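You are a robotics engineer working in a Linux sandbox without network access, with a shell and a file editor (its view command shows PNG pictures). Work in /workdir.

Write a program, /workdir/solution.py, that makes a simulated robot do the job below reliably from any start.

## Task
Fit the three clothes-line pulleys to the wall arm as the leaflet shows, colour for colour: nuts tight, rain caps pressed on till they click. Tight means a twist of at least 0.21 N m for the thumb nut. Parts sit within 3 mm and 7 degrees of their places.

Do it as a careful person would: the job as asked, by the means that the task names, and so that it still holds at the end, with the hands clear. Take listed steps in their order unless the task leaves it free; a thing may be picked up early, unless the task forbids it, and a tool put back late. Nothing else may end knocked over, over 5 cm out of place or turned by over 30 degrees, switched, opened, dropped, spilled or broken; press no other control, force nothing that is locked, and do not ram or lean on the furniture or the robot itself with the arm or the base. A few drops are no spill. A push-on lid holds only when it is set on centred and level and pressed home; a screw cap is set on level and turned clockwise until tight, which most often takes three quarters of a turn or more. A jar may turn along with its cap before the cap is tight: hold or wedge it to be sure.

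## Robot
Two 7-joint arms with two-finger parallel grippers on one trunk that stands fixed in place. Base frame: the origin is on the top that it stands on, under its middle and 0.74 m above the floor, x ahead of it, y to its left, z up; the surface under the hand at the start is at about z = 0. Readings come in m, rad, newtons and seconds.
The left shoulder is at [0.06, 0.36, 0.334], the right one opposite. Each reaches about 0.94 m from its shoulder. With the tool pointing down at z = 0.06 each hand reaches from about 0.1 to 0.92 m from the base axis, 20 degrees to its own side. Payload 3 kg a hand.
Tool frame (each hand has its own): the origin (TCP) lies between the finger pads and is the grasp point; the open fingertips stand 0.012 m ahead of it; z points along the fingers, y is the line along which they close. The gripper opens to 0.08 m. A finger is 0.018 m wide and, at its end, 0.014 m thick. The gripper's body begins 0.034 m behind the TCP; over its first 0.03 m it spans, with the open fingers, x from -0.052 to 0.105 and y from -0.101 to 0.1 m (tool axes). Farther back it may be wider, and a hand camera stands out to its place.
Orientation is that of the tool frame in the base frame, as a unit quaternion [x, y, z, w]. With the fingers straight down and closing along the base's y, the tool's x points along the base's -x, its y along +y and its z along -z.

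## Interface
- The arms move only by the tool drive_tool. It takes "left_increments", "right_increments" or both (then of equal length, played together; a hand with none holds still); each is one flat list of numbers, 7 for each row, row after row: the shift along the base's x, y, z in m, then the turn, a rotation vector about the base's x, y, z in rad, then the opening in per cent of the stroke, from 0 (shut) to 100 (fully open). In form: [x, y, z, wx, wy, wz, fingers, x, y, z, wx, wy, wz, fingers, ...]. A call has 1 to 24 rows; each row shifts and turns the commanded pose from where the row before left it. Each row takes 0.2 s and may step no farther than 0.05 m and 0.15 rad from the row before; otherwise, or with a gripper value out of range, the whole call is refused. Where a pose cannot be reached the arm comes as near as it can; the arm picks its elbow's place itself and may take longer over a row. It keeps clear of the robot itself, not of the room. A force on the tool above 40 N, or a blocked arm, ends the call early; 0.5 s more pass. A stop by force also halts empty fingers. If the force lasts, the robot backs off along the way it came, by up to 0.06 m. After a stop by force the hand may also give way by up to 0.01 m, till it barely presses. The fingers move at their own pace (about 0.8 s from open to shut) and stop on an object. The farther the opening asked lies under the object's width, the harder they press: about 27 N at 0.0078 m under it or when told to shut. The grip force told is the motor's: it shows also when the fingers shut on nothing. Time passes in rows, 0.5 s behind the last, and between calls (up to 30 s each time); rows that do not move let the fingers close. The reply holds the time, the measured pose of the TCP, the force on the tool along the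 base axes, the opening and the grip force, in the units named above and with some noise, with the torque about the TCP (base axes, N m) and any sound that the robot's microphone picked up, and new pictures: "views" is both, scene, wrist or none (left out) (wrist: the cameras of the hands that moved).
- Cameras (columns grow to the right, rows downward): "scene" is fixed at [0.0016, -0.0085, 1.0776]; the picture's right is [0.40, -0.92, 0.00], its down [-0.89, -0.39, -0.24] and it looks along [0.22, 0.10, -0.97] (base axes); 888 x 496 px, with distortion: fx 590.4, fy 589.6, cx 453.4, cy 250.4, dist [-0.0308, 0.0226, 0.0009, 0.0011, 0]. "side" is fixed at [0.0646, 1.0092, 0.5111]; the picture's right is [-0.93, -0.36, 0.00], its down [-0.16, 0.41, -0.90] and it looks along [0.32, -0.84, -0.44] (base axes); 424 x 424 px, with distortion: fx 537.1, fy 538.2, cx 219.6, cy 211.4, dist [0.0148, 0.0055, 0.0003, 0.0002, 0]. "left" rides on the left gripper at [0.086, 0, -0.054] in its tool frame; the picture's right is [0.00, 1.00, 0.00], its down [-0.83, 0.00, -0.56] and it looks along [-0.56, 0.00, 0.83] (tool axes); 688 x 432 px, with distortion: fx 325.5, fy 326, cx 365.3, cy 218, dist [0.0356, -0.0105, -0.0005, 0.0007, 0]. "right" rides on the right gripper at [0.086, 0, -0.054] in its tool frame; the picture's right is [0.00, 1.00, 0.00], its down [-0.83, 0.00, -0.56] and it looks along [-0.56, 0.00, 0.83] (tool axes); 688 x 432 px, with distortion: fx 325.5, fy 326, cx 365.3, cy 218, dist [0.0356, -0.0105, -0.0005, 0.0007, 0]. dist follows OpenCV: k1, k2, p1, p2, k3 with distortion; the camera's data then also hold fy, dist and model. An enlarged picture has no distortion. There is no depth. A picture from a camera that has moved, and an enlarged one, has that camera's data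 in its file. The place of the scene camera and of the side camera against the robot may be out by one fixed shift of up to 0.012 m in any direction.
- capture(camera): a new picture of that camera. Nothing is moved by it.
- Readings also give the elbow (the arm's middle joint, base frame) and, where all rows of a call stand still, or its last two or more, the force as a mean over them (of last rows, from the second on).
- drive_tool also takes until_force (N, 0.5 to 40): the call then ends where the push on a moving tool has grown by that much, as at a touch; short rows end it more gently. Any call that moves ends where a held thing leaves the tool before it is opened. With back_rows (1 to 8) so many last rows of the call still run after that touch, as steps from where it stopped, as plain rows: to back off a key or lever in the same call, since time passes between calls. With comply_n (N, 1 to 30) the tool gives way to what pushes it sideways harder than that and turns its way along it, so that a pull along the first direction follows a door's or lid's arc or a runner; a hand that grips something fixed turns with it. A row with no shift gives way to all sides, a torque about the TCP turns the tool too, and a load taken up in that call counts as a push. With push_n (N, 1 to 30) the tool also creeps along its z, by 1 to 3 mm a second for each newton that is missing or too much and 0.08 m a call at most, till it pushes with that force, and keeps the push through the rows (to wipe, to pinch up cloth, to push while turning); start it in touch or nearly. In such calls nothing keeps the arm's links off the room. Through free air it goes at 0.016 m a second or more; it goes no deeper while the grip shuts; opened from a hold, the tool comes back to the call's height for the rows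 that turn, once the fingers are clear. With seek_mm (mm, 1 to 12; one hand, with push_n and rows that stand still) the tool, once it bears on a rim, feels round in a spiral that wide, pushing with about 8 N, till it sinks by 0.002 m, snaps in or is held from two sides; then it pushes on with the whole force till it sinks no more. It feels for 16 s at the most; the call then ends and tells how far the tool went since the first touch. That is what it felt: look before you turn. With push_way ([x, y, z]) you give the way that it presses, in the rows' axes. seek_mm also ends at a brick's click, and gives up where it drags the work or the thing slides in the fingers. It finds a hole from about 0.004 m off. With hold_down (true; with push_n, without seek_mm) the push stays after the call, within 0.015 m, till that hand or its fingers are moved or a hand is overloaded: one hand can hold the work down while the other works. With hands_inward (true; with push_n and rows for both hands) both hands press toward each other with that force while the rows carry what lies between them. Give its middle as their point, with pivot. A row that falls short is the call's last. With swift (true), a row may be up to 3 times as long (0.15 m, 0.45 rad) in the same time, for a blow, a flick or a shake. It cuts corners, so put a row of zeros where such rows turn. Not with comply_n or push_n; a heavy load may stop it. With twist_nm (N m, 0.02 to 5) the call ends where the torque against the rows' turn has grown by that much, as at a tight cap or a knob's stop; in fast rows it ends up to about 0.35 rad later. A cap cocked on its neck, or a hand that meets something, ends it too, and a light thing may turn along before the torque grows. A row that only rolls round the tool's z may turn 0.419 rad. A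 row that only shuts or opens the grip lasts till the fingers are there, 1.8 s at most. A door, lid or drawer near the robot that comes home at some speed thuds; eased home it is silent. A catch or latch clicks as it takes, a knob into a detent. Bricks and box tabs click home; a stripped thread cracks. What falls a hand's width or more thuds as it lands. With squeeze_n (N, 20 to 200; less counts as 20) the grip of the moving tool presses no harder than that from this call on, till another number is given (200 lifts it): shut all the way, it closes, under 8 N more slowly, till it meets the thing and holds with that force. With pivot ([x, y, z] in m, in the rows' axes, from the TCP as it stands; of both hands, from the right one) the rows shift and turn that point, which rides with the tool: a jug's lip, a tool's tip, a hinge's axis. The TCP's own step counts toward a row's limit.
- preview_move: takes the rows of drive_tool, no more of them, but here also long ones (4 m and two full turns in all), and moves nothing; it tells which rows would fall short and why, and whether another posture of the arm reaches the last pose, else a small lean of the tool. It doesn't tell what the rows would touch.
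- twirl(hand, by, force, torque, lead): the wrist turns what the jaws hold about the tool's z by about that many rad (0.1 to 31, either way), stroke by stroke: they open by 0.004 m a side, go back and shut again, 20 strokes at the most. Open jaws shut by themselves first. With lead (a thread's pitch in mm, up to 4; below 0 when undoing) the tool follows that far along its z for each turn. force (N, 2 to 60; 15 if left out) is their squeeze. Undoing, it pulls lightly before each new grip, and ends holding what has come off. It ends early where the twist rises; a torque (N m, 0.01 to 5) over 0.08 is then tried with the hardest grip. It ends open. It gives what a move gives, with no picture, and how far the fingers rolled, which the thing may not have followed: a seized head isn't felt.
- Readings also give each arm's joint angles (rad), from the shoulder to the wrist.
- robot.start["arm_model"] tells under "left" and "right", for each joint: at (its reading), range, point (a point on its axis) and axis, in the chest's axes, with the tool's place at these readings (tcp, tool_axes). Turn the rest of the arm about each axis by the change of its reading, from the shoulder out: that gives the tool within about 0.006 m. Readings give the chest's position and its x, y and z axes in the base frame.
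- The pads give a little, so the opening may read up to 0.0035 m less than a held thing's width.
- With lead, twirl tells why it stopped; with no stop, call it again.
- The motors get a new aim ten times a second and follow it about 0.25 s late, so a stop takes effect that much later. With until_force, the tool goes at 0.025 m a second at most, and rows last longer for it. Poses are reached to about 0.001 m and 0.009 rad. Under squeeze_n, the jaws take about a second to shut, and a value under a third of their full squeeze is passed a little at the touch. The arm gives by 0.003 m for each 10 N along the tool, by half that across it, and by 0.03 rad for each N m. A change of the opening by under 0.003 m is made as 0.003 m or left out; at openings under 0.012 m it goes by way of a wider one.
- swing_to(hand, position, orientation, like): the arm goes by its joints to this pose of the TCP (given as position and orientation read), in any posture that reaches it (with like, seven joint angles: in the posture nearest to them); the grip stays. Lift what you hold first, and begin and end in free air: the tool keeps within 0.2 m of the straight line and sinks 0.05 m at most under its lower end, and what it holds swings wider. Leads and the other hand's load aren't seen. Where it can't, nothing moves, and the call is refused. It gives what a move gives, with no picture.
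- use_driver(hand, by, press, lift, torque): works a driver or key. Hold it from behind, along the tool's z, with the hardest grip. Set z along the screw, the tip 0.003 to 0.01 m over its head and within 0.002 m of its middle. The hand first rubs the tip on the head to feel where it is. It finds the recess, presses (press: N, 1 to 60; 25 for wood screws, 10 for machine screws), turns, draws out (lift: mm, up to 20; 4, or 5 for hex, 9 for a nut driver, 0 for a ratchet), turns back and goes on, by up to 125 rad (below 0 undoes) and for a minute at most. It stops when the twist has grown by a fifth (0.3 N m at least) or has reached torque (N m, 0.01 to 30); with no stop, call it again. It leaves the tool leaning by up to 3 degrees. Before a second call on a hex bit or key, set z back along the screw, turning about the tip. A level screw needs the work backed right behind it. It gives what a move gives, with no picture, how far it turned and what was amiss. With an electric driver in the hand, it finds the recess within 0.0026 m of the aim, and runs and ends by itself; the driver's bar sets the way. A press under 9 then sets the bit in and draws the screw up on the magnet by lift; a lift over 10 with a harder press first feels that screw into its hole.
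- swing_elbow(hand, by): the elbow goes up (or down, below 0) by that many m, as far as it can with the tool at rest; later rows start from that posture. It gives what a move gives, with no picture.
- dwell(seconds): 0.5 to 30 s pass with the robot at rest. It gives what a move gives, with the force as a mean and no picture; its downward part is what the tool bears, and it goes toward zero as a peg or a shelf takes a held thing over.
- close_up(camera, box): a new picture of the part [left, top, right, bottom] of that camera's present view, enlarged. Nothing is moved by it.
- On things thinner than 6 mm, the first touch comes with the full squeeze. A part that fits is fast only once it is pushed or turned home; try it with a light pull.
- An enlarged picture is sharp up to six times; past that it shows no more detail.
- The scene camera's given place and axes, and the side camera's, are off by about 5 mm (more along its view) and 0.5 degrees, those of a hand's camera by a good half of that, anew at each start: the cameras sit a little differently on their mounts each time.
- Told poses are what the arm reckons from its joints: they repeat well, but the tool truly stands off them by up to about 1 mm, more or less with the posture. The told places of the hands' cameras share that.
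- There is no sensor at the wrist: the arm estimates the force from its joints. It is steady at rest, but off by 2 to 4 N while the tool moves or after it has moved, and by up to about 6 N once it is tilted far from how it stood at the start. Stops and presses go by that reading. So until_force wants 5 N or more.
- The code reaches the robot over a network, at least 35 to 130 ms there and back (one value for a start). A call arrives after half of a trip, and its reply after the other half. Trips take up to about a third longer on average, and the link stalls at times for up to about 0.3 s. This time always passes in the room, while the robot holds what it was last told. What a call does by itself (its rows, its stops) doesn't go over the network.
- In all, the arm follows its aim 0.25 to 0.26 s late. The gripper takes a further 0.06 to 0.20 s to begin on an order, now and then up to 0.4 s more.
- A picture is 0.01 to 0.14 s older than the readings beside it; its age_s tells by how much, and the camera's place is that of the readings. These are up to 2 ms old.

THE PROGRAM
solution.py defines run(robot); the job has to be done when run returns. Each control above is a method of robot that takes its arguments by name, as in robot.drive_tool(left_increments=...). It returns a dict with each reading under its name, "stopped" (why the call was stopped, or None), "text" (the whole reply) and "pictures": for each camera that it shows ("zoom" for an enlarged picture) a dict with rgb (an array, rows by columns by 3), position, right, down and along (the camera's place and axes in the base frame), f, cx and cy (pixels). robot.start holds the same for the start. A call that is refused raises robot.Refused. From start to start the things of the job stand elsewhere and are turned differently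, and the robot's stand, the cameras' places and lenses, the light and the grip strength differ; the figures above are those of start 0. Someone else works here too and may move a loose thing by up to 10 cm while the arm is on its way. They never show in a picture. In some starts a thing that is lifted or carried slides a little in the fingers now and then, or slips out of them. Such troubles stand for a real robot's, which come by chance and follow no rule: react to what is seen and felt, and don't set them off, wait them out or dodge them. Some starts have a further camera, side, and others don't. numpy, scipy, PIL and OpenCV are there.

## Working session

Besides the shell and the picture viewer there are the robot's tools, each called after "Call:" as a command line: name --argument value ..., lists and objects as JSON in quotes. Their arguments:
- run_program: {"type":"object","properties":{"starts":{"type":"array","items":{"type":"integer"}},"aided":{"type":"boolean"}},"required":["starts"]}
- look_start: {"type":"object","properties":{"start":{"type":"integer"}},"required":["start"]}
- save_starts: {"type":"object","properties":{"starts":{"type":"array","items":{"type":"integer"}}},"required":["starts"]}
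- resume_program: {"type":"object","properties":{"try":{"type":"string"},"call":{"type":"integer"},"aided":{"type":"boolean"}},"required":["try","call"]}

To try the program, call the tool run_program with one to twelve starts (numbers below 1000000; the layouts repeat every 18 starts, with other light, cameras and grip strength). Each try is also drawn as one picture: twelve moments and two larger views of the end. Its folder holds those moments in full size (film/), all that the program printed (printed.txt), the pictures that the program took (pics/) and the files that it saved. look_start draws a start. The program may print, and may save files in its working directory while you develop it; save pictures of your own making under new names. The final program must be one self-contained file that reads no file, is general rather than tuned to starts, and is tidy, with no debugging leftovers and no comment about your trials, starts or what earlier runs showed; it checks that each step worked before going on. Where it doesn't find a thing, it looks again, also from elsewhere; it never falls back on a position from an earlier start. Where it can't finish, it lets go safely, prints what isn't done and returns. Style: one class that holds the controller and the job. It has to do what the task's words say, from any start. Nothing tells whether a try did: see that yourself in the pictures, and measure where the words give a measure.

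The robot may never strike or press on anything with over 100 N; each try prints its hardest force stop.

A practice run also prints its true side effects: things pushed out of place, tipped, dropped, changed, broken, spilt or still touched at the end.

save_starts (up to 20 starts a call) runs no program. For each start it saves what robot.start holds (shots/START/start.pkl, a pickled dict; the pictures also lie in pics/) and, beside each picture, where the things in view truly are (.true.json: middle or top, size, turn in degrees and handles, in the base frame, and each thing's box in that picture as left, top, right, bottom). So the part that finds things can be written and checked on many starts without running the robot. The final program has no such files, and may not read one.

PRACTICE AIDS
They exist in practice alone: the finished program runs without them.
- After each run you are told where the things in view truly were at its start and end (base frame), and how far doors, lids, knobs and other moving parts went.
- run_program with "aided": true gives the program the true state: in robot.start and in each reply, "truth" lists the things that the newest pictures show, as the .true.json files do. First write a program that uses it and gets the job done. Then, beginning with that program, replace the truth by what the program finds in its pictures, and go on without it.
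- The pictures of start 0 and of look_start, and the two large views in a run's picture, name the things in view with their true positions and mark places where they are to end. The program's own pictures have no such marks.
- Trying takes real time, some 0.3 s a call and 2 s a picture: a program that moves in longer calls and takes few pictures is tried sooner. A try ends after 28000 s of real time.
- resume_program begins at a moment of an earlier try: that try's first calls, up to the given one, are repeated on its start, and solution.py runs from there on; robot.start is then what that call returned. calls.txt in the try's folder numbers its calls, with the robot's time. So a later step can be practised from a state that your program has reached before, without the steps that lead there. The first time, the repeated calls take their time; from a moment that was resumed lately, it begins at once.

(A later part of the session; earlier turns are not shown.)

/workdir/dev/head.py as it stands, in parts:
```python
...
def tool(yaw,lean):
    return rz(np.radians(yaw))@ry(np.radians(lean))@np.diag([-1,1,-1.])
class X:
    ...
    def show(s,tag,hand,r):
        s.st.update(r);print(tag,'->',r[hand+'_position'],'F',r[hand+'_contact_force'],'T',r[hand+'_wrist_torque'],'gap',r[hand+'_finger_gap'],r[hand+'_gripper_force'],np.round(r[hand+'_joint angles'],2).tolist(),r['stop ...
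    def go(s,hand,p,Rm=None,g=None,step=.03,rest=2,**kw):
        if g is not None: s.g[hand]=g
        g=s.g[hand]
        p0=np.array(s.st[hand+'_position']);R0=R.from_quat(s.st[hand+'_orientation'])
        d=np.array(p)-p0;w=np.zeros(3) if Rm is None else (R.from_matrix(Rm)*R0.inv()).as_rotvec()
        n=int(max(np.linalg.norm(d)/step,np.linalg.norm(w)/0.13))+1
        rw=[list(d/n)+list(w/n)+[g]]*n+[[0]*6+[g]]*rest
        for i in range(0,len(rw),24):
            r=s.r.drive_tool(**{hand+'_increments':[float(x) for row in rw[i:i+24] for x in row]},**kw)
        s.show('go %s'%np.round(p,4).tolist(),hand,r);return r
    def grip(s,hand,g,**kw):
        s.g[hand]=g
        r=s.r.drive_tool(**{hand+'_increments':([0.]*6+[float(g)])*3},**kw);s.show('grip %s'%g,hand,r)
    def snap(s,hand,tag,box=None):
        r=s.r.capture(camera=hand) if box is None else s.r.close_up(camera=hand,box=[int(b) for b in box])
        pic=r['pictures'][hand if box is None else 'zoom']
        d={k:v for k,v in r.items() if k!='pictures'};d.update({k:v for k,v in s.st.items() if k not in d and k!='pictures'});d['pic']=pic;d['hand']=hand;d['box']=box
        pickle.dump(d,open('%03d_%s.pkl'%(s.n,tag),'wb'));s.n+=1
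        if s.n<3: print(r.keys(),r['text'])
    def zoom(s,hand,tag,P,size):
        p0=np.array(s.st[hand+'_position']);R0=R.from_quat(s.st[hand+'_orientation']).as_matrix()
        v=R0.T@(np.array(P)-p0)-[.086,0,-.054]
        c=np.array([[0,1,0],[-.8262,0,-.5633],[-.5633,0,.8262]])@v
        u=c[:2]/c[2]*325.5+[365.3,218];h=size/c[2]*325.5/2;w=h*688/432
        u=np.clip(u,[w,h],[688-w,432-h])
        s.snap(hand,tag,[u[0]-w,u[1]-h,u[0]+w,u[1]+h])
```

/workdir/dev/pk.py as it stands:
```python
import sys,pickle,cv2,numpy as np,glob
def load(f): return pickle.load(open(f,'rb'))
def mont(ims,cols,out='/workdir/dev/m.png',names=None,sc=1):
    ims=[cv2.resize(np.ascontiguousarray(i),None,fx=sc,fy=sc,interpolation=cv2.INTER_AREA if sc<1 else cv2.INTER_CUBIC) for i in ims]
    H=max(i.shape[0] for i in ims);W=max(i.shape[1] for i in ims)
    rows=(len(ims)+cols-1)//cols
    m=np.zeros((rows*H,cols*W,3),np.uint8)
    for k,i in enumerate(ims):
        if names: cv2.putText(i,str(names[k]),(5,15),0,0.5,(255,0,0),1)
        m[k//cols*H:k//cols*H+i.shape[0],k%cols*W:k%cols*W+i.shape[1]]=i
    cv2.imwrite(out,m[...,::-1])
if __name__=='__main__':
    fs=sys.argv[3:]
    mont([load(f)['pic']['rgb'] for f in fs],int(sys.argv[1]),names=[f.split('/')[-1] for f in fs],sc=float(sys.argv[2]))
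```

```bash
cd /workdir; sed -n '1,/^def run/p' solution.py | sed '$d' > dev/head.py
cat > dev/e8.py <<'EOF'
def run(robot):
    x=X(robot);S=np.array([.335,.145,0]);Z=np.array([0,0,1.]);h='left'
    def probe(h,step,n,fmax,tag):
        for i in range(n):
            r=robot.drive_tool(**{h+'_increments':[0,0,-step,0,0,0,x.g[h]]+[0,0,0,0,0,0,x.g[h]]*3});x.st.update(r)
            print(tag,r[h+'_position'],r[h+'_contact_force'],r['stopped'],[l for l in r['text'].split('\n') if not l.startswith(('left_','right_','chest','time')) and 'allow' not in l])
            if r['stopped'] or r[h+'_contact_force'][2]>fmax: break
    def pick(h,P,Rm,w,tag,sq=30):
        tcp=np.array(P)-Rm[:,2]*.0035
        x.go(h,tcp+.07*Z,Rm,g=w)
        x.go(h,tcp,Rm,step=.01);x.go(h,tcp,Rm);x.grip(h,0,squeeze_n=sq)
        x.go(h,tcp+.085*Z,Rm,step=.02);x.snap(h,tag+'held',[215,243,515,431])
    def put(h,up,Rm,tag,zend):
        t=S+(.068+up)*Z-Rm[:,2]*.0035
        x.go(h,t+.015*Z,Rm);x.go(h,t+.004*Z,Rm,rest=4);x.go(h,t+.004*Z,Rm,rest=3)
        t[2]=zend+up-Rm[2,2]*.0035
        x.go(h,t,Rm,step=.004,rest=0,until_force=8);x.snap(h,tag+'down',[165,180,565,431])
    def leave(h,w,tag):
        x.grip(h,w);p=np.array(x.st[h+'_position']);x.go(h,[p[0],p[1],.115],step=.02);x.zoom(h,tag+'left',S+.04*Z,.08)
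    x.go(h,S+.1*Z,tool(0,0),g=30);x.go(h,S+.06*Z,tool(0,0),step=.01);probe(h,.0015,18,30,'pul');leave(h,30,'pul')
    x.go(h,[.40,.55,.3],tool(0,0))
    h='right';x.go(h,[.42,-.2,.3],tool(0,0))
    x.go(h,[.42,-.1,.13],tool(92.3,0))
    pick(h,[.4348,-.1109,.030],tool(92.3,0),100,'guard');x.go(h,[.37,.05,.125],tool(0,0));put(h,.026,tool(0,0),'guard',.006)
    probe(h,.001,10,20,'guard');leave(h,100,'guard')
    x.go(h,[.42,-.15,.13],tool(90,0))
    pick(h,[.43,-.1713,.0145],tool(90,0),55,'nut');x.go(h,[.37,.05,.12],tool(90,0));put(h,.0105,tool(90,0),'nut',.038)
    for i in range(4):
        r=robot.twirl(hand=h,by=6.3,force=15,torque=.3,lead=1.25);x.show('twirl',h,r);x.zoom(h,'tw',S+.045*Z,.08)
EOF
cat dev/head.py dev/e8.py > solution.py
```

```text
(no output)
```

Call:
resume_program --try "007_start3" --call 57 --aided true

```text
start 3: the program ran to its end; ended at 286 s after 67 calls; force stops 0; side effects: none; picture: runs/008_start3/film.png
truly, at the start (base frame, m): wall arm middle [0.335, 0.17, 0.034], turned -90.0 degrees; axle bush middle [0.253, 0.428, 0.016], turned -90.0 degrees; green pulley middle [0.437, 0.515, 0.013], turned -90.0 degrees; line guard middle [0.236, -0.119, 0.02], turned 2.0 degrees; axle bush middle [0.345, 0.428, 0.016], turned -90.0 degrees; red pulley middle [0.253, 0.515, 0.013], turned -90.0 degrees; line guard middle [0.336, -0.115, 0.02], turned 2.0 degrees; axle bush middle [0.437, 0.428, 0.016], turned -90.0 degrees; blue pulley middle [0.345, 0.515, 0.013], turned -90.0 degrees; line guard middle [0.435, -0.111, 0.02], turned 2.0 degrees; thumb nut middle [0.246, -0.179, 0.011], turned -88.0 degrees; rain cap middle [0.248, -0.233, 0.013], turned -88.0 degrees; thumb nut middle [0.338, -0.175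, 0.011], turned -88.0 degrees; rain cap middle [0.34, -0.229, 0.013], turned -88.0 degrees; thumb nut middle [0.43, -0.171, 0.011], turned -88.0 degrees; rain cap middle [0.432, -0.225, 0.013], turned -88.0 degrees
truly, at the end (base frame, m): wall arm middle [0.335, 0.169, 0.034], turned -90.0 degrees; axle bush middle [0.253, 0.428, 0.016], turned -90.0 degrees; green pulley middle [0.336, 0.144, 0.027], turned -106.0 degrees; line guard middle [0.236, -0.119, 0.02], turned 2.0 degrees; axle bush middle [0.345, 0.428, 0.016], turned -90.0 degrees; red pulley middle [0.253, 0.515, 0.013], turned -90.0 degrees; line guard middle [0.336, -0.115, 0.02], turned 2.0 degrees; axle bush middle [0.336, 0.144, 0.026], turned -87.0 degrees; blue pulley middle [0.345, 0.515, 0.013], turned -90.0 degrees; line guard middle [0.336, 0.145, 0.025], turned -90.0 degrees; thumb nut middle [0.246, -0.179, 0.011], turned -88.0 degrees; rain cap middle [0.248, -0.233, 0.013], turned -88.0 degrees; thumb nut middle [0.338, -0.175, 0.011], turned -88.0 degrees; rain cap middle [0.34, -0.229, 0.013], turned -88.0 degrees; thumb nut middle [0.335, 0.144, 0.05], turned -87.0 degrees; pulley leaflet middle [0.623, 0.06, 0.133], turned -90.0 degrees
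F [0.9, 0.6, 0.5] T [-0.09, -0.05, 0.2] gap 0.0447 0.1 [0.35, 0.39, 0.08, 2.62, -0.21, 0.14, -0.94] None 151.7 []
go [0.43, -0.1713, 0.018] -> [0.4302, -0.171, 0.0176] F [1.0, 0.7, 1.0] T [-0.1, -0.03, 0.23] gap 0.0447 0.0 [0.35, 0.39, 0.07, 2.62, -0.21, 0.14, -0.94] None 152.8 []
grip 0 -> [0.4303, -0.171, 0.0176] F [0.9, 0.6, 1.1] T [-0.1, -0.03, 0.23] gap 0.0293 26.0 [0.35, 0.39, 0.07, 2.62, -0.21, 0.14, -0.94] None 155.1 []
go [0.43, -0.1713, 0.103] -> [0.4295, -0.1716, 0.1033] F [0.1, 0.0, 0.4] T [-0.11, -0.04, -0.12] gap 0.0293 26.3 [0.25, 0.1, 0.21, 2.68, -0.07, 0.36, -1.05] None 157.0 []
go [0.37, 0.05, 0.12] -> [0.3704, 0.0505, 0.1202] F [1.0, -0.5, -0.9] T [-0.04, -0.09, 0.16] gap 0.0293 25.5 [0.56, 0.28, 0.34, 2.35, -0.19, 0.53, -0.51] None 159.6 []
go [0.335, 0.145, 0.097] -> [0.3355, 0.1446, 0.0966] F [0.3, 0.6, 0.9] T [0.03, -0.02, 0.05] gap 0.0293 26.1 [0.73, 0.48, 0.33, 2.12, -0.28, 0.58, -0.31] None 161.3 []
go [0.335, 0.145, 0.086] -> [0.3349, 0.1444, 0.0864] F [0.4, 0.0, 1.4] T [-0.05, -0.09, 0.18] gap 0.0293 25.7 [0.74, 0.5, 0.33, 2.12, -0.28, 0.58, -0.31] None 162.9 []
go [0.335, 0.145, 0.086] -> [0.3351, 0.1457, 0.086] F [0.3, -0.1, 0.3] T [-0.06, -0.07, 0.08] gap 0.0293 25.4 [0.74, 0.5, 0.32, 2.12, -0.29, 0.57, -0.3] None 164.2 []
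go [0.335, 0.145, 0.052] -> [0.3348, 0.1448, 0.0622] F [-0.2, 0.8, 2.4] T [-0.06, -0.08, 0.18] gap 0.0293 25.6 [0.76, 0.55, 0.3, 2.11, -0.32, 0.52, -0.28] stopped in row 8 (right hand): the force on the tool changed by as much as was asked; the commanded pose now lies on the row's line, as far along as the tool got 166.4 ["stopped in row 8 (right hand): the force on the tool changed by as much as was asked; the commanded pose now lies on the row's line, as far along as the tool got"]
twirl -> [0.3352, 0.1441, 0.0611] F [0.4, -1.2, -0.1] T [0.12, -0.01, 0.07] gap 0.0453 0.1 [0.78, 0.55, 0.27, 2.11, -0.28, 0.52, -0.28] None 195.7 ['fingers rolled: 6.301', 'strokes: 4']
twirl -> [0.3353, 0.1436, 0.0606] F [0.6, 0.6, 0.5] T [-0.08, 0.07, 0.26] gap 0.0453 0.0 [0.81, 0.55, 0.25, 2.12, -0.26, 0.5, -0.27] None 225.8 ['fingers rolled: 6.301', 'strokes: 4']
twirl -> [0.3353, 0.1441, 0.0593] F [0.2, -1.6, 0.6] T [0.23, 0.01, 0.03] gap 0.0451 0.0 [0.84, 0.55, 0.22, 2.11, -0.23, 0.51, -0.27] None 256.0 ['fingers rolled: 6.301', 'strokes: 4']
twirl -> [0.3355, 0.144, 0.0576] F [0.5, -1.9, 0.2] T [0.04, 0.11, 0.14] gap 0.0451 0.1 [0.86, 0.55, 0.2, 2.1, -0.2, 0.52, -0.27] None 286.1 ['fingers rolled: 6.301', 'strokes: 4']
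```

```bash
cd /workdir; cut -c1-420 runs/008_start3/printed.txt | sed 's/the commanded pose now lies.*//' | grep -v '^go \[0.4'; cd dev; python3 pk.py 3 0.7 ../runs/008_start3/*.pkl
```

```text
go [0.335, 0.145, 0.1] -> [0.335, 0.1443, 0.1001] F [-1.2, 0.8, -0.1] T [-0.06, 0.12, 0.18] gap 0.0271 0.0 [0.31, -0.03, 0.36, 2.88, 0.02, 0.28, 0.66] None 73.0 []
go [0.335, 0.145, 0.06] -> [0.3347, 0.1457, 0.0601] F [-0.7, 0.0, -1.0] T [0.18, -0.13, 0.1] gap 0.0242 0.0 [0.34, 0.14, 0.26, 2.86, -0.25, 0.15, 0.84] None 74.9 []
pul [0.3346, 0.1455, 0.059] [-1.2, 0.3, -0.8] None []
pul [0.3346, 0.1457, 0.0572] [-1.4, -1.0, 0.4] None []
pul [0.3346, 0.1456, 0.0563] [-2.5, -1.0, 2.9] None []
pul [0.3346, 0.1456, 0.0562] [-3.3, -0.3, 7.8] None []
pul [0.3348, 0.1455, 0.056] [-4.7, 0.8, 14.2] None []
pul [0.335, 0.1454, 0.0557] [-5.0, 1.4, 16.8] None []
pul [0.3351, 0.1455, 0.0543] [-6.1, 1.8, 17.5] None []
pul [0.3351, 0.1452, 0.0533] [-5.5, 2.5, 17.4] None []
pul [0.3352, 0.1452, 0.0516] [-5.9, 2.7, 16.6] None []
pul [0.3352, 0.1451, 0.0503] [-5.5, 3.3, 16.7] None []
pul [0.3352, 0.1451, 0.0487] [-5.5, 3.8, 17.0] None []
pul [0.3353, 0.1452, 0.0482] [-4.5, 1.7, 18.4] None []
pul [0.3354, 0.1451, 0.0482] [-5.6, 2.2, 23.4] None []
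pul [0.3355, 0.1451, 0.0482] [-7.1, 3.0, 30.1] None []
grip 30 -> [0.3355, 0.1451, 0.0482] F [-6.7, 2.9, 29.9] T [0.05, 0.13, 0.39] gap 0.0242 0.1 [0.39, 0.2, 0.18, 2.84, -0.33, 0.11, 0.9] None 94.9 []
go [0.3355, 0.1451, 0.115] -> [0.3343, 0.1456, 0.1061] F [-1.0, 1.1, -1.2] T [-0.01, 0.18, 0.22] gap 0.0242 0.0 [0.28, -0.06, 0.4, 2.89, 0.08, 0.31, 0.61] None 96.6 []
dict_keys(['stopped', 'text', '2.48 times; it has an f, cx and cy of its own', 'truth', 'pictures']) 2.48 times; it has an f, cx and cy of its own
grip 0 -> [0.4353, -0.1106, 0.0334] F [-0.5, 0.7, 1.3] T [0.01, -0.05, 0.19] gap 0.0697 25.7 [0.42, 0.39, 0.13, 2.52, -0.18, 0.24, -0.9] None 113.9 []
dict_keys(['stopped', 'text', '2.31 times; it has an f, cx and cy of its own', 'truth', 'pictures']) 2.31 times; it has an f, cx and cy of its own
go [0.37, 0.05, 0.125] -> [0.3696, 0.0498, 0.1245] F [-0.9, 0.4, 0.4] T [-0.02, -0.13, 0.13] gap 0.0697 25.9 [0.78, 0.26, 0.14, 2.35, -0.06, 0.54, 0.96] None 119.4 []
go [0.335, 0.145, 0.1125] -> [0.3351, 0.1453, 0.1124] F [0.0, 0.3, 0.1] T [0.02, -0.12, 0.11] gap 0.0697 25.4 [0.92, 0.42, 0.16, 2.12, -0.12, 0.61, 1.15] None 121.2 []
go [0.335, 0.145, 0.1015] -> [0.3351, 0.145, 0.1021] F [1.9, 0.8, -0.1] T [-0.06, 0.12, 0.23] gap 0.0697 26.7 [0.92, 0.44, 0.15, 2.13, -0.12, 0.57, 1.16] None 122.7 []
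go [0.335, 0.145, 0.1015] -> [0.3352, 0.1453, 0.1012] F [1.7, 1.1, -0.5] T [-0.13, 0.16, 0.12] gap 0.0697 25.7 [0.91, 0.44, 0.16, 2.12, -0.12, 0.58, 1.15] None 124.0 []
go [0.335, 0.145, 0.0355] -> [0.3353, 0.1458, 0.0383] F [-0.7, 0.6, 1.0] T [0.06, -0.15, 0.29] gap 0.0697 25.5 [0.94, 0.59, 0.12, 2.1, -0.16, 0.46, 1.18] stopped in row 17 (right hand): the force on the tool changed by as much as was asked; 
guard [0.3357, 0.1451, 0.0383] [-1.3, 1.3, 3.4] None []
guard [0.3356, 0.145, 0.0383] [0.1, 0.9, 5.1] None []
guard [0.3357, 0.1454, 0.0382] [-1.9, -1.0, 8.5] None []
guard [0.3357, 0.1454, 0.0382] [-0.6, -1.2, 10.5] None []
guard [0.3357, 0.1455, 0.0382] [-1.0, -2.2, 12.9] None []
guard [0.3358, 0.1456, 0.0382] [-1.5, -3.1, 15.3] None []
guard [0.336, 0.1457, 0.0383] [-2.1, -4.0, 17.6] None []
guard [0.336, 0.1457, 0.0383] [-3.1, -2.7, 19.4] None []
guard [0.3361, 0.1458, 0.0383] [-3.6, -3.7, 21.6] None []
grip 100 -> [0.336, 0.1456, 0.0382] F [0.5, 0.4, 1.0] T [-0.08, 0.03, 0.12] gap 0.0796 0.2 [0.94, 0.59, 0.12, 2.1, -0.16, 0.46, 1.18] None 142.6 []
go [0.336, 0.1456, 0.115] -> [0.3351, 0.1449, 0.1058] F [0.8, -0.2, 1.1] T [-0.02, -0.04, 0.15] gap 0.0796 0.1 [0.92, 0.43, 0.15, 2.13, -0.12, 0.59, 1.16] None 144.4 []
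grip 0 -> [0.4303, -0.171, 0.0176] F [0.9, 0.6, 1.1] T [-0.1, -0.03, 0.23] gap 0.0293 26.0 [0.35, 0.39, 0.07, 2.62, -0.21, 0.14, -0.94] None 155.1 []
go [0.37, 0.05, 0.12] -> [0.3704, 0.0505, 0.1202] F [1.0, -0.5, -0.9] T [-0.04, -0.09, 0.16] gap 0.0293 25.5 [0.56, 0.28, 0.34, 2.35, -0.19, 0.53, -0.51] None 159.6 []
go [0.335, 0.145, 0.097] -> [0.3355, 0.1446, 0.0966] F [0.3, 0.6, 0.9] T [0.03, -0.02, 0.05] gap 0.0293 26.1 [0.73, 0.48, 0.33, 2.12, -0.28, 0.58, -0.31] None 161.3 []
go [0.335, 0.145, 0.086] -> [0.3349, 0.1444, 0.0864] F [0.4, 0.0, 1.4] T [-0.05, -0.09, 0.18] gap 0.0293 25.7 [0.74, 0.5, 0.33, 2.12, -0.28, 0.58, -0.31] None 162.9 []
go [0.335, 0.145, 0.086] -> [0.3351, 0.1457, 0.086] F [0.3, -0.1, 0.3] T [-0.06, -0.07, 0.08] gap 0.0293 25.4 [0.74, 0.5, 0.32, 2.12, -0.29, 0.57, -0.3] None 164.2 []
go [0.335, 0.145, 0.052] -> [0.3348, 0.1448, 0.0622] F [-0.2, 0.8, 2.4] T [-0.06, -0.08, 0.18] gap 0.0293 25.6 [0.76, 0.55, 0.3, 2.11, -0.32, 0.52, -0.28] stopped in row 8 (right hand): the force on the tool changed by as much as was asked; 
twirl -> [0.3352, 0.1441, 0.0611] F [0.4, -1.2, -0.1] T [0.12, -0.01, 0.07] gap 0.0453 0.1 [0.78, 0.55, 0.27, 2.11, -0.28, 0.52, -0.28] None 195.7 ['fingers rolled: 6.301', 'strokes: 4']
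twirl -> [0.3353, 0.1436, 0.0606] F [0.6, 0.6, 0.5] T [-0.08, 0.07, 0.26] gap 0.0453 0.0 [0.81, 0.55, 0.25, 2.12, -0.26, 0.5, -0.27] None 225.8 ['fingers rolled: 6.301', 'strokes: 4']
twirl -> [0.3353, 0.1441, 0.0593] F [0.2, -1.6, 0.6] T [0.23, 0.01, 0.03] gap 0.0451 0.0 [0.84, 0.55, 0.22, 2.11, -0.23, 0.51, -0.27] None 256.0 ['fingers rolled: 6.301', 'strokes: 4']
twirl -> [0.3355, 0.144, 0.0576] F [0.5, -1.9, 0.2] T [0.04, 0.11, 0.14] gap 0.0451 0.1 [0.86, 0.55, 0.2, 2.1, -0.2, 0.52, -0.27] None 286.1 ['fingers rolled: 6.301', 'strokes: 4']
```

```bash
cd /workdir/dev; python3 pk.py 3 0.7 ../runs/008_start3/*.pkl; tail -8 ../runs/008_start3/calls.txt
```

```text
117 195.7 s twirl
118 195.7 s close_up
119 225.8 s twirl
120 225.8 s close_up
121 256.0 s twirl
122 256.0 s close_up
123 286.1 s twirl
124 286.2 s close_up
```

View /workdir/dev/m.png

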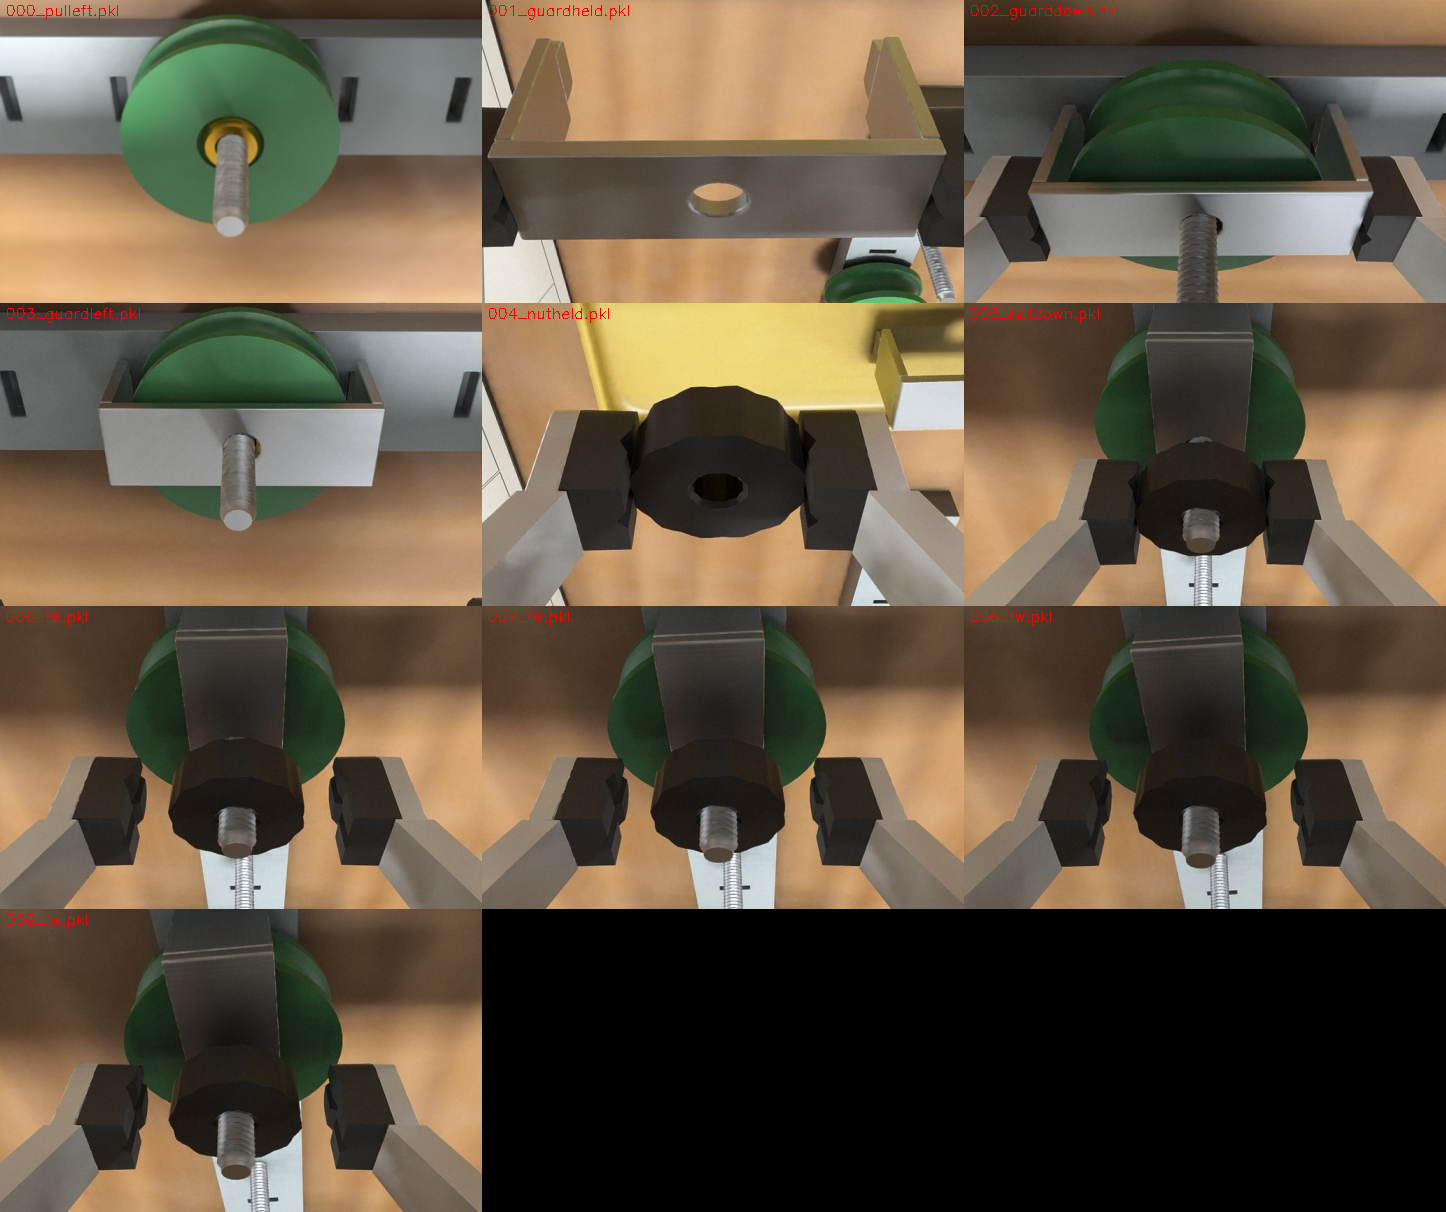

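```bash
cd /workdir; cat > dev/e9.py <<'EOF'
def run(robot):
    x=X(robot);S=np.array([.335,.144,0]);Z=np.array([0,0,1.]);h='right'
    def probe(h,step,n,fmax,tag):
        for i in range(n):
            r=robot.drive_tool(**{h+'_increments':[0,0,-step,0,0,0,x.g[h]]+[0,0,0,0,0,0,x.g[h]]*3});x.st.update(r)
            print(tag,r[h+'_position'],r[h+'_contact_force'],r[h+'_finger_gap'],r['stopped'],[l for l in r['text'].split('\n') if not l.startswith(('left_','right_','chest','time')) and 'allow' not in l],[k for k in r if not k.startswith(('left','right','chest'))] if 'lick' in r['text'] else '')
            if r['stopped'] or r[h+'_contact_force'][2]>fmax: break
    def pick(h,P,Rm,w,tag,sq=30):
        tcp=np.array(P)-Rm[:,2]*.0035
        x.go(h,tcp+.07*Z,Rm,g=w)
        x.go(h,tcp,Rm,step=.01);x.go(h,tcp,Rm);x.grip(h,0,squeeze_n=sq)
        x.go(h,tcp+.085*Z,Rm,step=.02);x.snap(h,tag+'held',[215,243,515,431])
    def leave(h,w,tag):
        x.grip(h,w);p=np.array(x.st[h+'_position']);x.go(h,[p[0],p[1],.115],step=.02);x.zoom(h,tag+'left',S+.05*Z,.08)
    for i in range(3):
        r=robot.twirl(hand=h,by=19,force=15,torque=.3,lead=1.25);x.show('twirl',h,r);x.zoom(h,'tw',S+.045*Z,.08);print(r[h+'_orientation'],[k for k in r if not k.startswith(('left','right','chest'))])
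        if i==1: break
    leave(h,60,'nut')
    x.go(h,[.42,-.2,.13],tool(90,0))
    pick(h,[.432,-.2253,.0155],tool(90,0),40,'cap',20);x.go(h,[.37,.05,.12],tool(90,0))
    t=S+(.068+.0115+.0035)*Z
    x.go(h,t+.015*Z);x.go(h,t+.003*Z,rest=4);x.go(h,t+.003*Z,rest=3);x.snap(h,'capover',[165,180,565,431])
    probe(h,.0015,20,30,'cap');x.snap(h,'capdown',[165,180,565,431]);leave(h,40,'cap')
EOF
cat dev/head.py dev/e9.py > solution.py
```

```text
(no output)
```

Call:
resume_program --try "008_start3" --call 123 --aided true

```text
start 3: the program ran to its end; ended at 442 s after 43 calls; force stops 0; side effects: none; picture: runs/009_start3/film.png
truly, at the start (base frame, m): wall arm middle [0.335, 0.17, 0.034], turned -90.0 degrees; axle bush middle [0.253, 0.428, 0.016], turned -90.0 degrees; green pulley middle [0.437, 0.515, 0.013], turned -90.0 degrees; line guard middle [0.236, -0.119, 0.02], turned 2.0 degrees; axle bush middle [0.345, 0.428, 0.016], turned -90.0 degrees; red pulley middle [0.253, 0.515, 0.013], turned -90.0 degrees; line guard middle [0.336, -0.115, 0.02], turned 2.0 degrees; axle bush middle [0.437, 0.428, 0.016], turned -90.0 degrees; blue pulley middle [0.345, 0.515, 0.013], turned -90.0 degrees; line guard middle [0.435, -0.111, 0.02], turned 2.0 degrees; thumb nut middle [0.246, -0.179, 0.011], turned -88.0 degrees; rain cap middle [0.248, -0.233, 0.013], turned -88.0 degrees; thumb nut middle [0.338, -0.175, 0.011], turned -88.0 degrees; rain cap middle [0.34, -0.229, 0.013], turned -88.0 degrees; thumb nut middle [0.43, -0.171, 0.011], turned -88.0 degrees; rain cap middle [0.432, -0.225, 0.013], turned -88.0 degrees
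truly, at the end (base frame, m): wall arm middle [0.336, 0.167, 0.034], turned -91.0 degrees; axle bush middle [0.253, 0.428, 0.016], turned -90.0 degrees; green pulley middle [0.336, 0.142, 0.027], turned -107.0 degrees; line guard middle [0.236, -0.119, 0.02], turned 2.0 degrees; axle bush middle [0.345, 0.428, 0.016], turned -90.0 degrees; red pulley middle [0.253, 0.515, 0.013], turned -90.0 degrees; line guard middle [0.336, -0.115, 0.02], turned 2.0 degrees; axle bush middle [0.335, 0.143, 0.026], turned -89.0 degrees; blue pulley middle [0.345, 0.515, 0.013], turned -90.0 degrees; line guard middle [0.335, 0.143, 0.025], turned -91.0 degrees; thumb nut middle [0.246, -0.179, 0.011], turned -88.0 degrees; rain cap middle [0.248, -0.233, 0.013], turned -88.0 degrees; thumb nut middle [0.338, -0.175, 0.011], turned -88.0 degrees; rain cap middle [0.34, -0.229, 0.013], turned -88.0 degrees; thumb nut middle [0.335, 0.142, 0.048], turned -151.0 degrees; rain cap middle [0.335, 0.142, 0.068], turned -78.0 degrees
54 21.2 [0.26, 0.36, 0.05, 2.68, -0.18, 0.09, -1.09] None 401.3 []
go [0.432, -0.2253, 0.104] -> [0.4319, -0.2252, 0.1041] F [0.4, -0.2, -0.4] T [0.04, 0.05, -0.13] gap 0.0154 21.0 [0.16, 0.06, 0.18, 2.74, -0.03, 0.35, -1.2] None 403.2 []
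go [0.37, 0.05, 0.12] -> [0.37, 0.0494, 0.1204] F [-0.2, 1.0, -0.5] T [-0.12, -0.11, 0.01] gap 0.0154 21.3 [0.58, 0.28, 0.32, 2.35, -0.17, 0.54, -0.52] None 406.2 []
go [0.335, 0.144, 0.098] -> [0.3351, 0.1439, 0.0976] F [0.4, -0.7, -0.8] T [0.22, 0.0, 0.11] gap 0.0154 20.9 [0.75, 0.47, 0.32, 2.12, -0.26, 0.59, -0.32] None 408.0 []
go [0.335, 0.144, 0.086] -> [0.335, 0.1438, 0.0864] F [-0.4, 0.4, 0.2] T [-0.05, -0.15, 0.24] gap 0.0154 21.3 [0.75, 0.49, 0.31, 2.12, -0.27, 0.57, -0.31] None 409.5 []
go [0.335, 0.144, 0.086] -> [0.335, 0.1438, 0.0863] F [-0.4, 0.4, 0.2] T [-0.02, -0.18, 0.22] gap 0.0154 21.2 [0.75, 0.49, 0.31, 2.12, -0.27, 0.57, -0.31] None 410.9 []
cap [0.3349, 0.1439, 0.0842] [-0.4, 0.6, 0.1] 0.0154 None [] 
cap [0.3349, 0.1438, 0.0833] [-0.2, 0.8, 0.0] 0.0154 None [] 
cap [0.335, 0.1436, 0.0819] [0.6, -0.1, 1.7] 0.0154 None [] 
cap [0.3351, 0.1439, 0.0815] [0.4, -2.5, 4.8] 0.0154 None [] 
cap [0.3351, 0.1435, 0.078] [0.2, -0.2, 0.2] 0.0154 None [] 
cap [0.3354, 0.1434, 0.0771] [0.4, -3.1, 1.5] 0.0154 None [] 
cap [0.3351, 0.1434, 0.0758] [0.6, -2.3, 0.7] 0.0154 None [] 
cap [0.3356, 0.1437, 0.0755] [-1.4, -4.7, 5.3] 0.0154 None [] 
cap [0.3355, 0.1438, 0.075] [-0.8, -5.2, 7.1] 0.0154 None [] 
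cap [0.3355, 0.1439, 0.0749] [-1.4, -6.4, 10.1] 0.0154 None [] 
cap [0.3355, 0.144, 0.0747] [-1.9, -7.0, 12.1] 0.0154 None [] 
cap [0.3357, 0.1449, 0.0726] [-1.6, -4.6, 11.6] 0.0154 None [] 
cap [0.3356, 0.1451, 0.0722] [-0.8, -3.8, 12.4] 0.0154 None [] 
cap [0.3356, 0.1452, 0.071] [-1.4, -2.2, 13.3] 0.0154 None [] 
cap [0.3359, 0.1453, 0.0695] [-1.3, -2.3, 13.5] 0.0152 None [] 
cap [0.3359, 0.1454, 0.0694] [-2.5, -4.3, 18.1] 0.0152 None [] 
cap [0.3354, 0.145, 0.0686] [-3.6, -6.2, 19.0] 0.0152 None ['heard: snap'] 
cap [0.3355, 0.1451, 0.0686] [-4.7, -9.4, 22.0] 0.0152 None [] 
cap [0.3355, 0.1451, 0.0685] [-4.0, -7.4, 25.3] 0.0152 None [] 
cap [0.3355, 0.1451, 0.0685] [-4.5, -8.5, 27.6] 0.0152 None [] 
grip 40 -> [0.3353, 0.1447, 0.0685] F [0.8, -0.2, 0.0] T [0.0, 0.19, 0.2] gap 0.0321 0.1 [0.77, 0.53, 0.29, 2.11, -0.29, 0.53, -0.29] None 440.0 []
go [0.3353, 0.1447, 0.115] -> [0.3357, 0.1441, 0.1028] F [0.5, -0.4, 0.0] T [0.16, -0.03, -0.01] gap 0.0321 0.1 [0.74, 0.46, 0.33, 2.12, -0.25, 0.6, -0.33] None 441.6 []
```

```bash
cd /workdir; cut -c1-600 runs/009_start3/printed.txt | sed 's/the commanded pose now lies.*//' | grep -v '^go \[0.4'; cd dev; python3 pk.py 3 0.7 ../runs/009_start3/*.pkl
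```

```text
twirl -> [0.3352, 0.1433, 0.0538] F [0.4, -0.6, -0.3] T [0.09, -0.01, 0.18] gap 0.0447 0.0 [0.71, 0.58, 0.34, 2.1, -0.37, 0.51, -0.89] the twist at the wrist rose to the torque asked for 346.6 ['fingers rolled: 12.723', 'strokes: 7', 'stopped: the twist at the wrist rose to the torque asked for']
dict_keys(['stopped', 'text', '1.69 times; it has an f, cx and cy of its own', 'truth', 'pictures']) 1.69 times; it has an f, cx and cy of its own
[0.894, -0.449, 0.0, -0.002] ['stopped', 'text', 'time', 'fingers rolled', 'strokes', 'truth', 'pictures']
twirl -> [0.3351, 0.1427, 0.053] F [0.3, 0.3, 1.0] T [0.02, -0.09, 0.12] gap 0.0449 0.1 [0.77, 0.56, 0.28, 2.12, -0.32, 0.49, -0.5] the twist at the wrist rose to the torque asked for 387.5 ['fingers rolled: 6.702', 'strokes: 5', 'stopped: the twist at the wrist rose to the torque asked for']
dict_keys(['stopped', 'text', '1.69 times; it has an f, cx and cy of its own', 'truth', 'pictures']) 1.69 times; it has an f, cx and cy of its own
[0.78, -0.625, 0.0, -0.006] ['stopped', 'text', 'time', 'fingers rolled', 'strokes', 'truth', 'pictures']
grip 60 -> [0.3351, 0.1427, 0.0529] F [0.3, 0.2, 1.0] T [0.01, -0.1, 0.11] gap 0.0477 0.1 [0.77, 0.56, 0.28, 2.12, -0.32, 0.49, -0.5] None 388.7 []
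go [0.3351, 0.1427, 0.115] -> [0.3345, 0.1424, 0.1145] F [-0.7, -0.6, -0.2] T [0.04, 0.0, -0.05] gap 0.0477 0.1 [0.72, 0.43, 0.35, 2.14, -0.26, 0.6, -0.55] None 390.4 []
grip 0 -> [0.4318, -0.2251, 0.019] F [0.2, 0.0, -0.2] T [0.1, 0.01, 0.17] gap 0.0154 21.2 [0.26, 0.36, 0.05, 2.68, -0.18, 0.09, -1.09] None 401.3 []
go [0.37, 0.05, 0.12] -> [0.37, 0.0494, 0.1204] F [-0.2, 1.0, -0.5] T [-0.12, -0.11, 0.01] gap 0.0154 21.3 [0.58, 0.28, 0.32, 2.35, -0.17, 0.54, -0.52] None 406.2 []
go [0.335, 0.144, 0.098] -> [0.3351, 0.1439, 0.0976] F [0.4, -0.7, -0.8] T [0.22, 0.0, 0.11] gap 0.0154 20.9 [0.75, 0.47, 0.32, 2.12, -0.26, 0.59, -0.32] None 408.0 []
go [0.335, 0.144, 0.086] -> [0.335, 0.1438, 0.0864] F [-0.4, 0.4, 0.2] T [-0.05, -0.15, 0.24] gap 0.0154 21.3 [0.75, 0.49, 0.31, 2.12, -0.27, 0.57, -0.31] None 409.5 []
go [0.335, 0.144, 0.086] -> [0.335, 0.1438, 0.0863] F [-0.4, 0.4, 0.2] T [-0.02, -0.18, 0.22] gap 0.0154 21.2 [0.75, 0.49, 0.31, 2.12, -0.27, 0.57, -0.31] None 410.9 []
cap [0.3349, 0.1439, 0.0842] [-0.4, 0.6, 0.1] 0.0154 None [] 
cap [0.3349, 0.1438, 0.0833] [-0.2, 0.8, 0.0] 0.0154 None [] 
cap [0.335, 0.1436, 0.0819] [0.6, -0.1, 1.7] 0.0154 None [] 
cap [0.3351, 0.1439, 0.0815] [0.4, -2.5, 4.8] 0.0154 None [] 
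cap [0.3351, 0.1435, 0.078] [0.2, -0.2, 0.2] 0.0154 None [] 
cap [0.3354, 0.1434, 0.0771] [0.4, -3.1, 1.5] 0.0154 None [] 
cap [0.3351, 0.1434, 0.0758] [0.6, -2.3, 0.7] 0.0154 None [] 
cap [0.3356, 0.1437, 0.0755] [-1.4, -4.7, 5.3] 0.0154 None [] 
cap [0.3355, 0.1438, 0.075] [-0.8, -5.2, 7.1] 0.0154 None [] 
cap [0.3355, 0.1439, 0.0749] [-1.4, -6.4, 10.1] 0.0154 None [] 
cap [0.3355, 0.144, 0.0747] [-1.9, -7.0, 12.1] 0.0154 None [] 
cap [0.3357, 0.1449, 0.0726] [-1.6, -4.6, 11.6] 0.0154 None [] 
cap [0.3356, 0.1451, 0.0722] [-0.8, -3.8, 12.4] 0.0154 None [] 
cap [0.3356, 0.1452, 0.071] [-1.4, -2.2, 13.3] 0.0154 None [] 
cap [0.3359, 0.1453, 0.0695] [-1.3, -2.3, 13.5] 0.0152 None [] 
cap [0.3359, 0.1454, 0.0694] [-2.5, -4.3, 18.1] 0.0152 None [] 
cap [0.3354, 0.145, 0.0686] [-3.6, -6.2, 19.0] 0.0152 None ['heard: snap'] 
cap [0.3355, 0.1451, 0.0686] [-4.7, -9.4, 22.0] 0.0152 None [] 
cap [0.3355, 0.1451, 0.0685] [-4.0, -7.4, 25.3] 0.0152 None [] 
cap [0.3355, 0.1451, 0.0685] [-4.5, -8.5, 27.6] 0.0152 None [] 
grip 40 -> [0.3353, 0.1447, 0.0685] F [0.8, -0.2, 0.0] T [0.0, 0.19, 0.2] gap 0.0321 0.1 [0.77, 0.53, 0.29, 2.11, -0.29, 0.53, -0.29] None 440.0 []
go [0.3353, 0.1447, 0.115] -> [0.3357, 0.1441, 0.1028] F [0.5, -0.4, 0.0] T [0.16, -0.03, -0.01] gap 0.0321 0.1 [0.74, 0.46, 0.33, 2.12, -0.25, 0.6, -0.33] None 441.6 []
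```

View /workdir/dev/m.png

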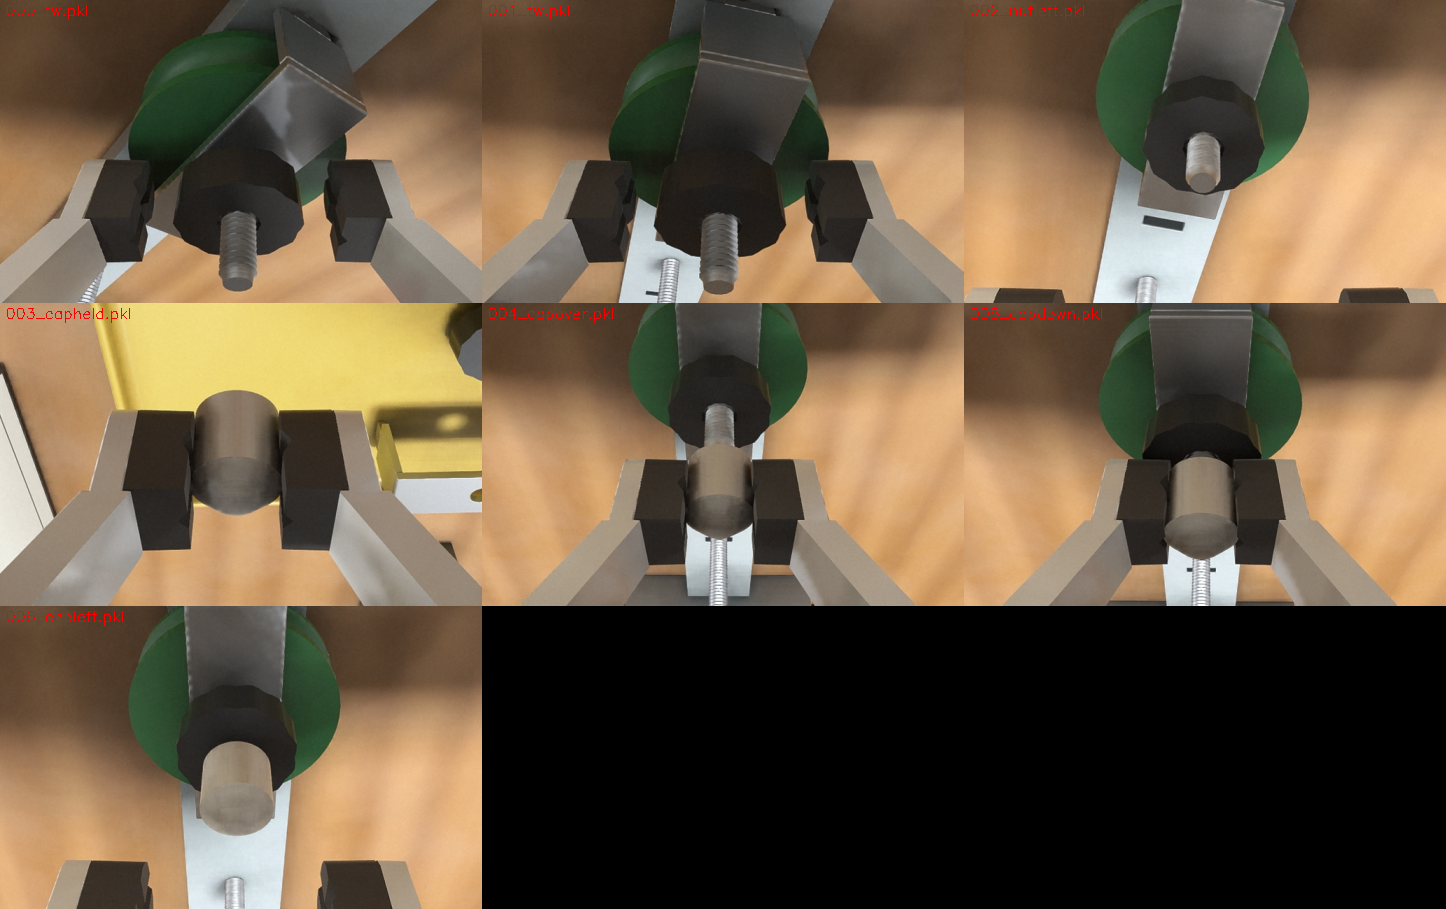

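```bash
cd /workdir; cat > dev/e10.py <<'EOF'
def run(robot):
    x=X(robot);h='right'
    def tr(tag):
        r=robot.capture(camera=h)
        print(tag,[(t['name'][:5],t.get('middle'),t.get('turn')) for t in r['truth'] if t['name'][:5] in('wall ','thumb')and t['middle'][1]>0] if 'name' in r['truth'][0] else r['truth'])
    def roll(a,n,g,rest=3,**kw):
        r=robot.drive_tool(**{h+'_increments':[0,0,-abs(a)*.0002*(a>0),0,0,-a,g]*n+[0,0,0,0,0,0,g]*rest},**kw);x.st.update(r)
        m=R.from_quat(r[h+'_orientation']).as_matrix()
        print('yaw %.3f'%np.arctan2(m[1,1],m[0,1]),r[h+'_position'],r[h+'_contact_force'],r[h+'_wrist_torque'],r[h+'_finger_gap'],r[h+'_gripper_force'],'q7',r[h+'_joint angles'][6],(r['stopped'] or '')[:60],[l for l in r['text'].split('\n') if l.startswith('heard')])
        return r
    print(robot.start[h+'_joint angles'],robot.start.get('truth',[None])[:1])
    tr('start')
    for k in range(4):
        q7=x.st[h+'_joint angles'][6]
        roll(-.4,int((q7+3.2)/.4) if k else 6,55)
        print('shut');roll(0,1,0,squeeze_n=40)
        base=None
        for i in range(22):
            r=roll(.2,1,0);t=r[h+'_wrist_torque'][2]
            if i==1: base=t
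            if base is not None and abs(t-base)>.12: break
        else:
            tr('stroke');roll(0,1,55);continue
        for i in range(14):
            tr('t');r=roll(.04,1,0);t=r[h+'_wrist_torque'][2]
            if abs(t-base)>.6: break
        tr('t');roll(0,1,55);tr('open');break
EOF
cat dev/head.py dev/e10.py > solution.py; head -c 700 shots/3/pics/000_scene.true.json 2>/dev/null || ls shots/3 shots/3/pics
```

```text
{"time_s": 0.0, "things": [{"name": "wall arm", "centre": [0.335, 0.17, 0.034], "size": [0.36, 0.12, 0.068], "yaw": -90.0, "tilt": 0, "foot_top_z": [0.0, 0.068], "box": [345, 131, 527, 250]}, {"name": "axle bush", "centre": [0.253, 0.428, 0.016], "size": [0.026, 0.026, 0.024], "yaw": -90.0, "tilt": 0, "foot_top_z": [0.004, 0.028], "box": [304, 178, 317, 191]}, {"name": "green pulley", "centre": [0.437, 0.515, 0.013], "size": [0.058, 0.058, 0.018], "yaw": -90.0, "tilt": 0, "foot_top_z": [0.004, 0.022], "box": [317, 78, 332, 107]}, {"name": "line guard", "centre": [0.236, -0.119, 0.02], "size": [0.07, 0.024, 0.032], "yaw": 2.0, "tilt": 0, "foot_top_z": [0.004, 0.036], "box": [542, 288, 569, 32
```

```bash
cd /workdir; python3 - <<'EOF'
s=open('dev/e10.py').read()
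s=s.replace("""print(tag,[(t['name'][:5],t.get('middle'),t.get('turn')) for t in r['truth'] if t['name'][:5] in('wall ','thumb')and t['middle'][1]>0] if 'name' in r['truth'][0] else r['truth'])""","""print('   ',tag,[(t['name'][:5],t['centre'],t['yaw']) for t in r['truth'] if t['name'][:5] in('wall ','thumb')and t['centre'][1]>0])""").replace(",robot.start.get('truth',[None])[:1]","")
open('dev/e10.py','w').write(s)
EOF
cat dev/head.py dev/e10.py > solution.py
```

```text
(no output)
```

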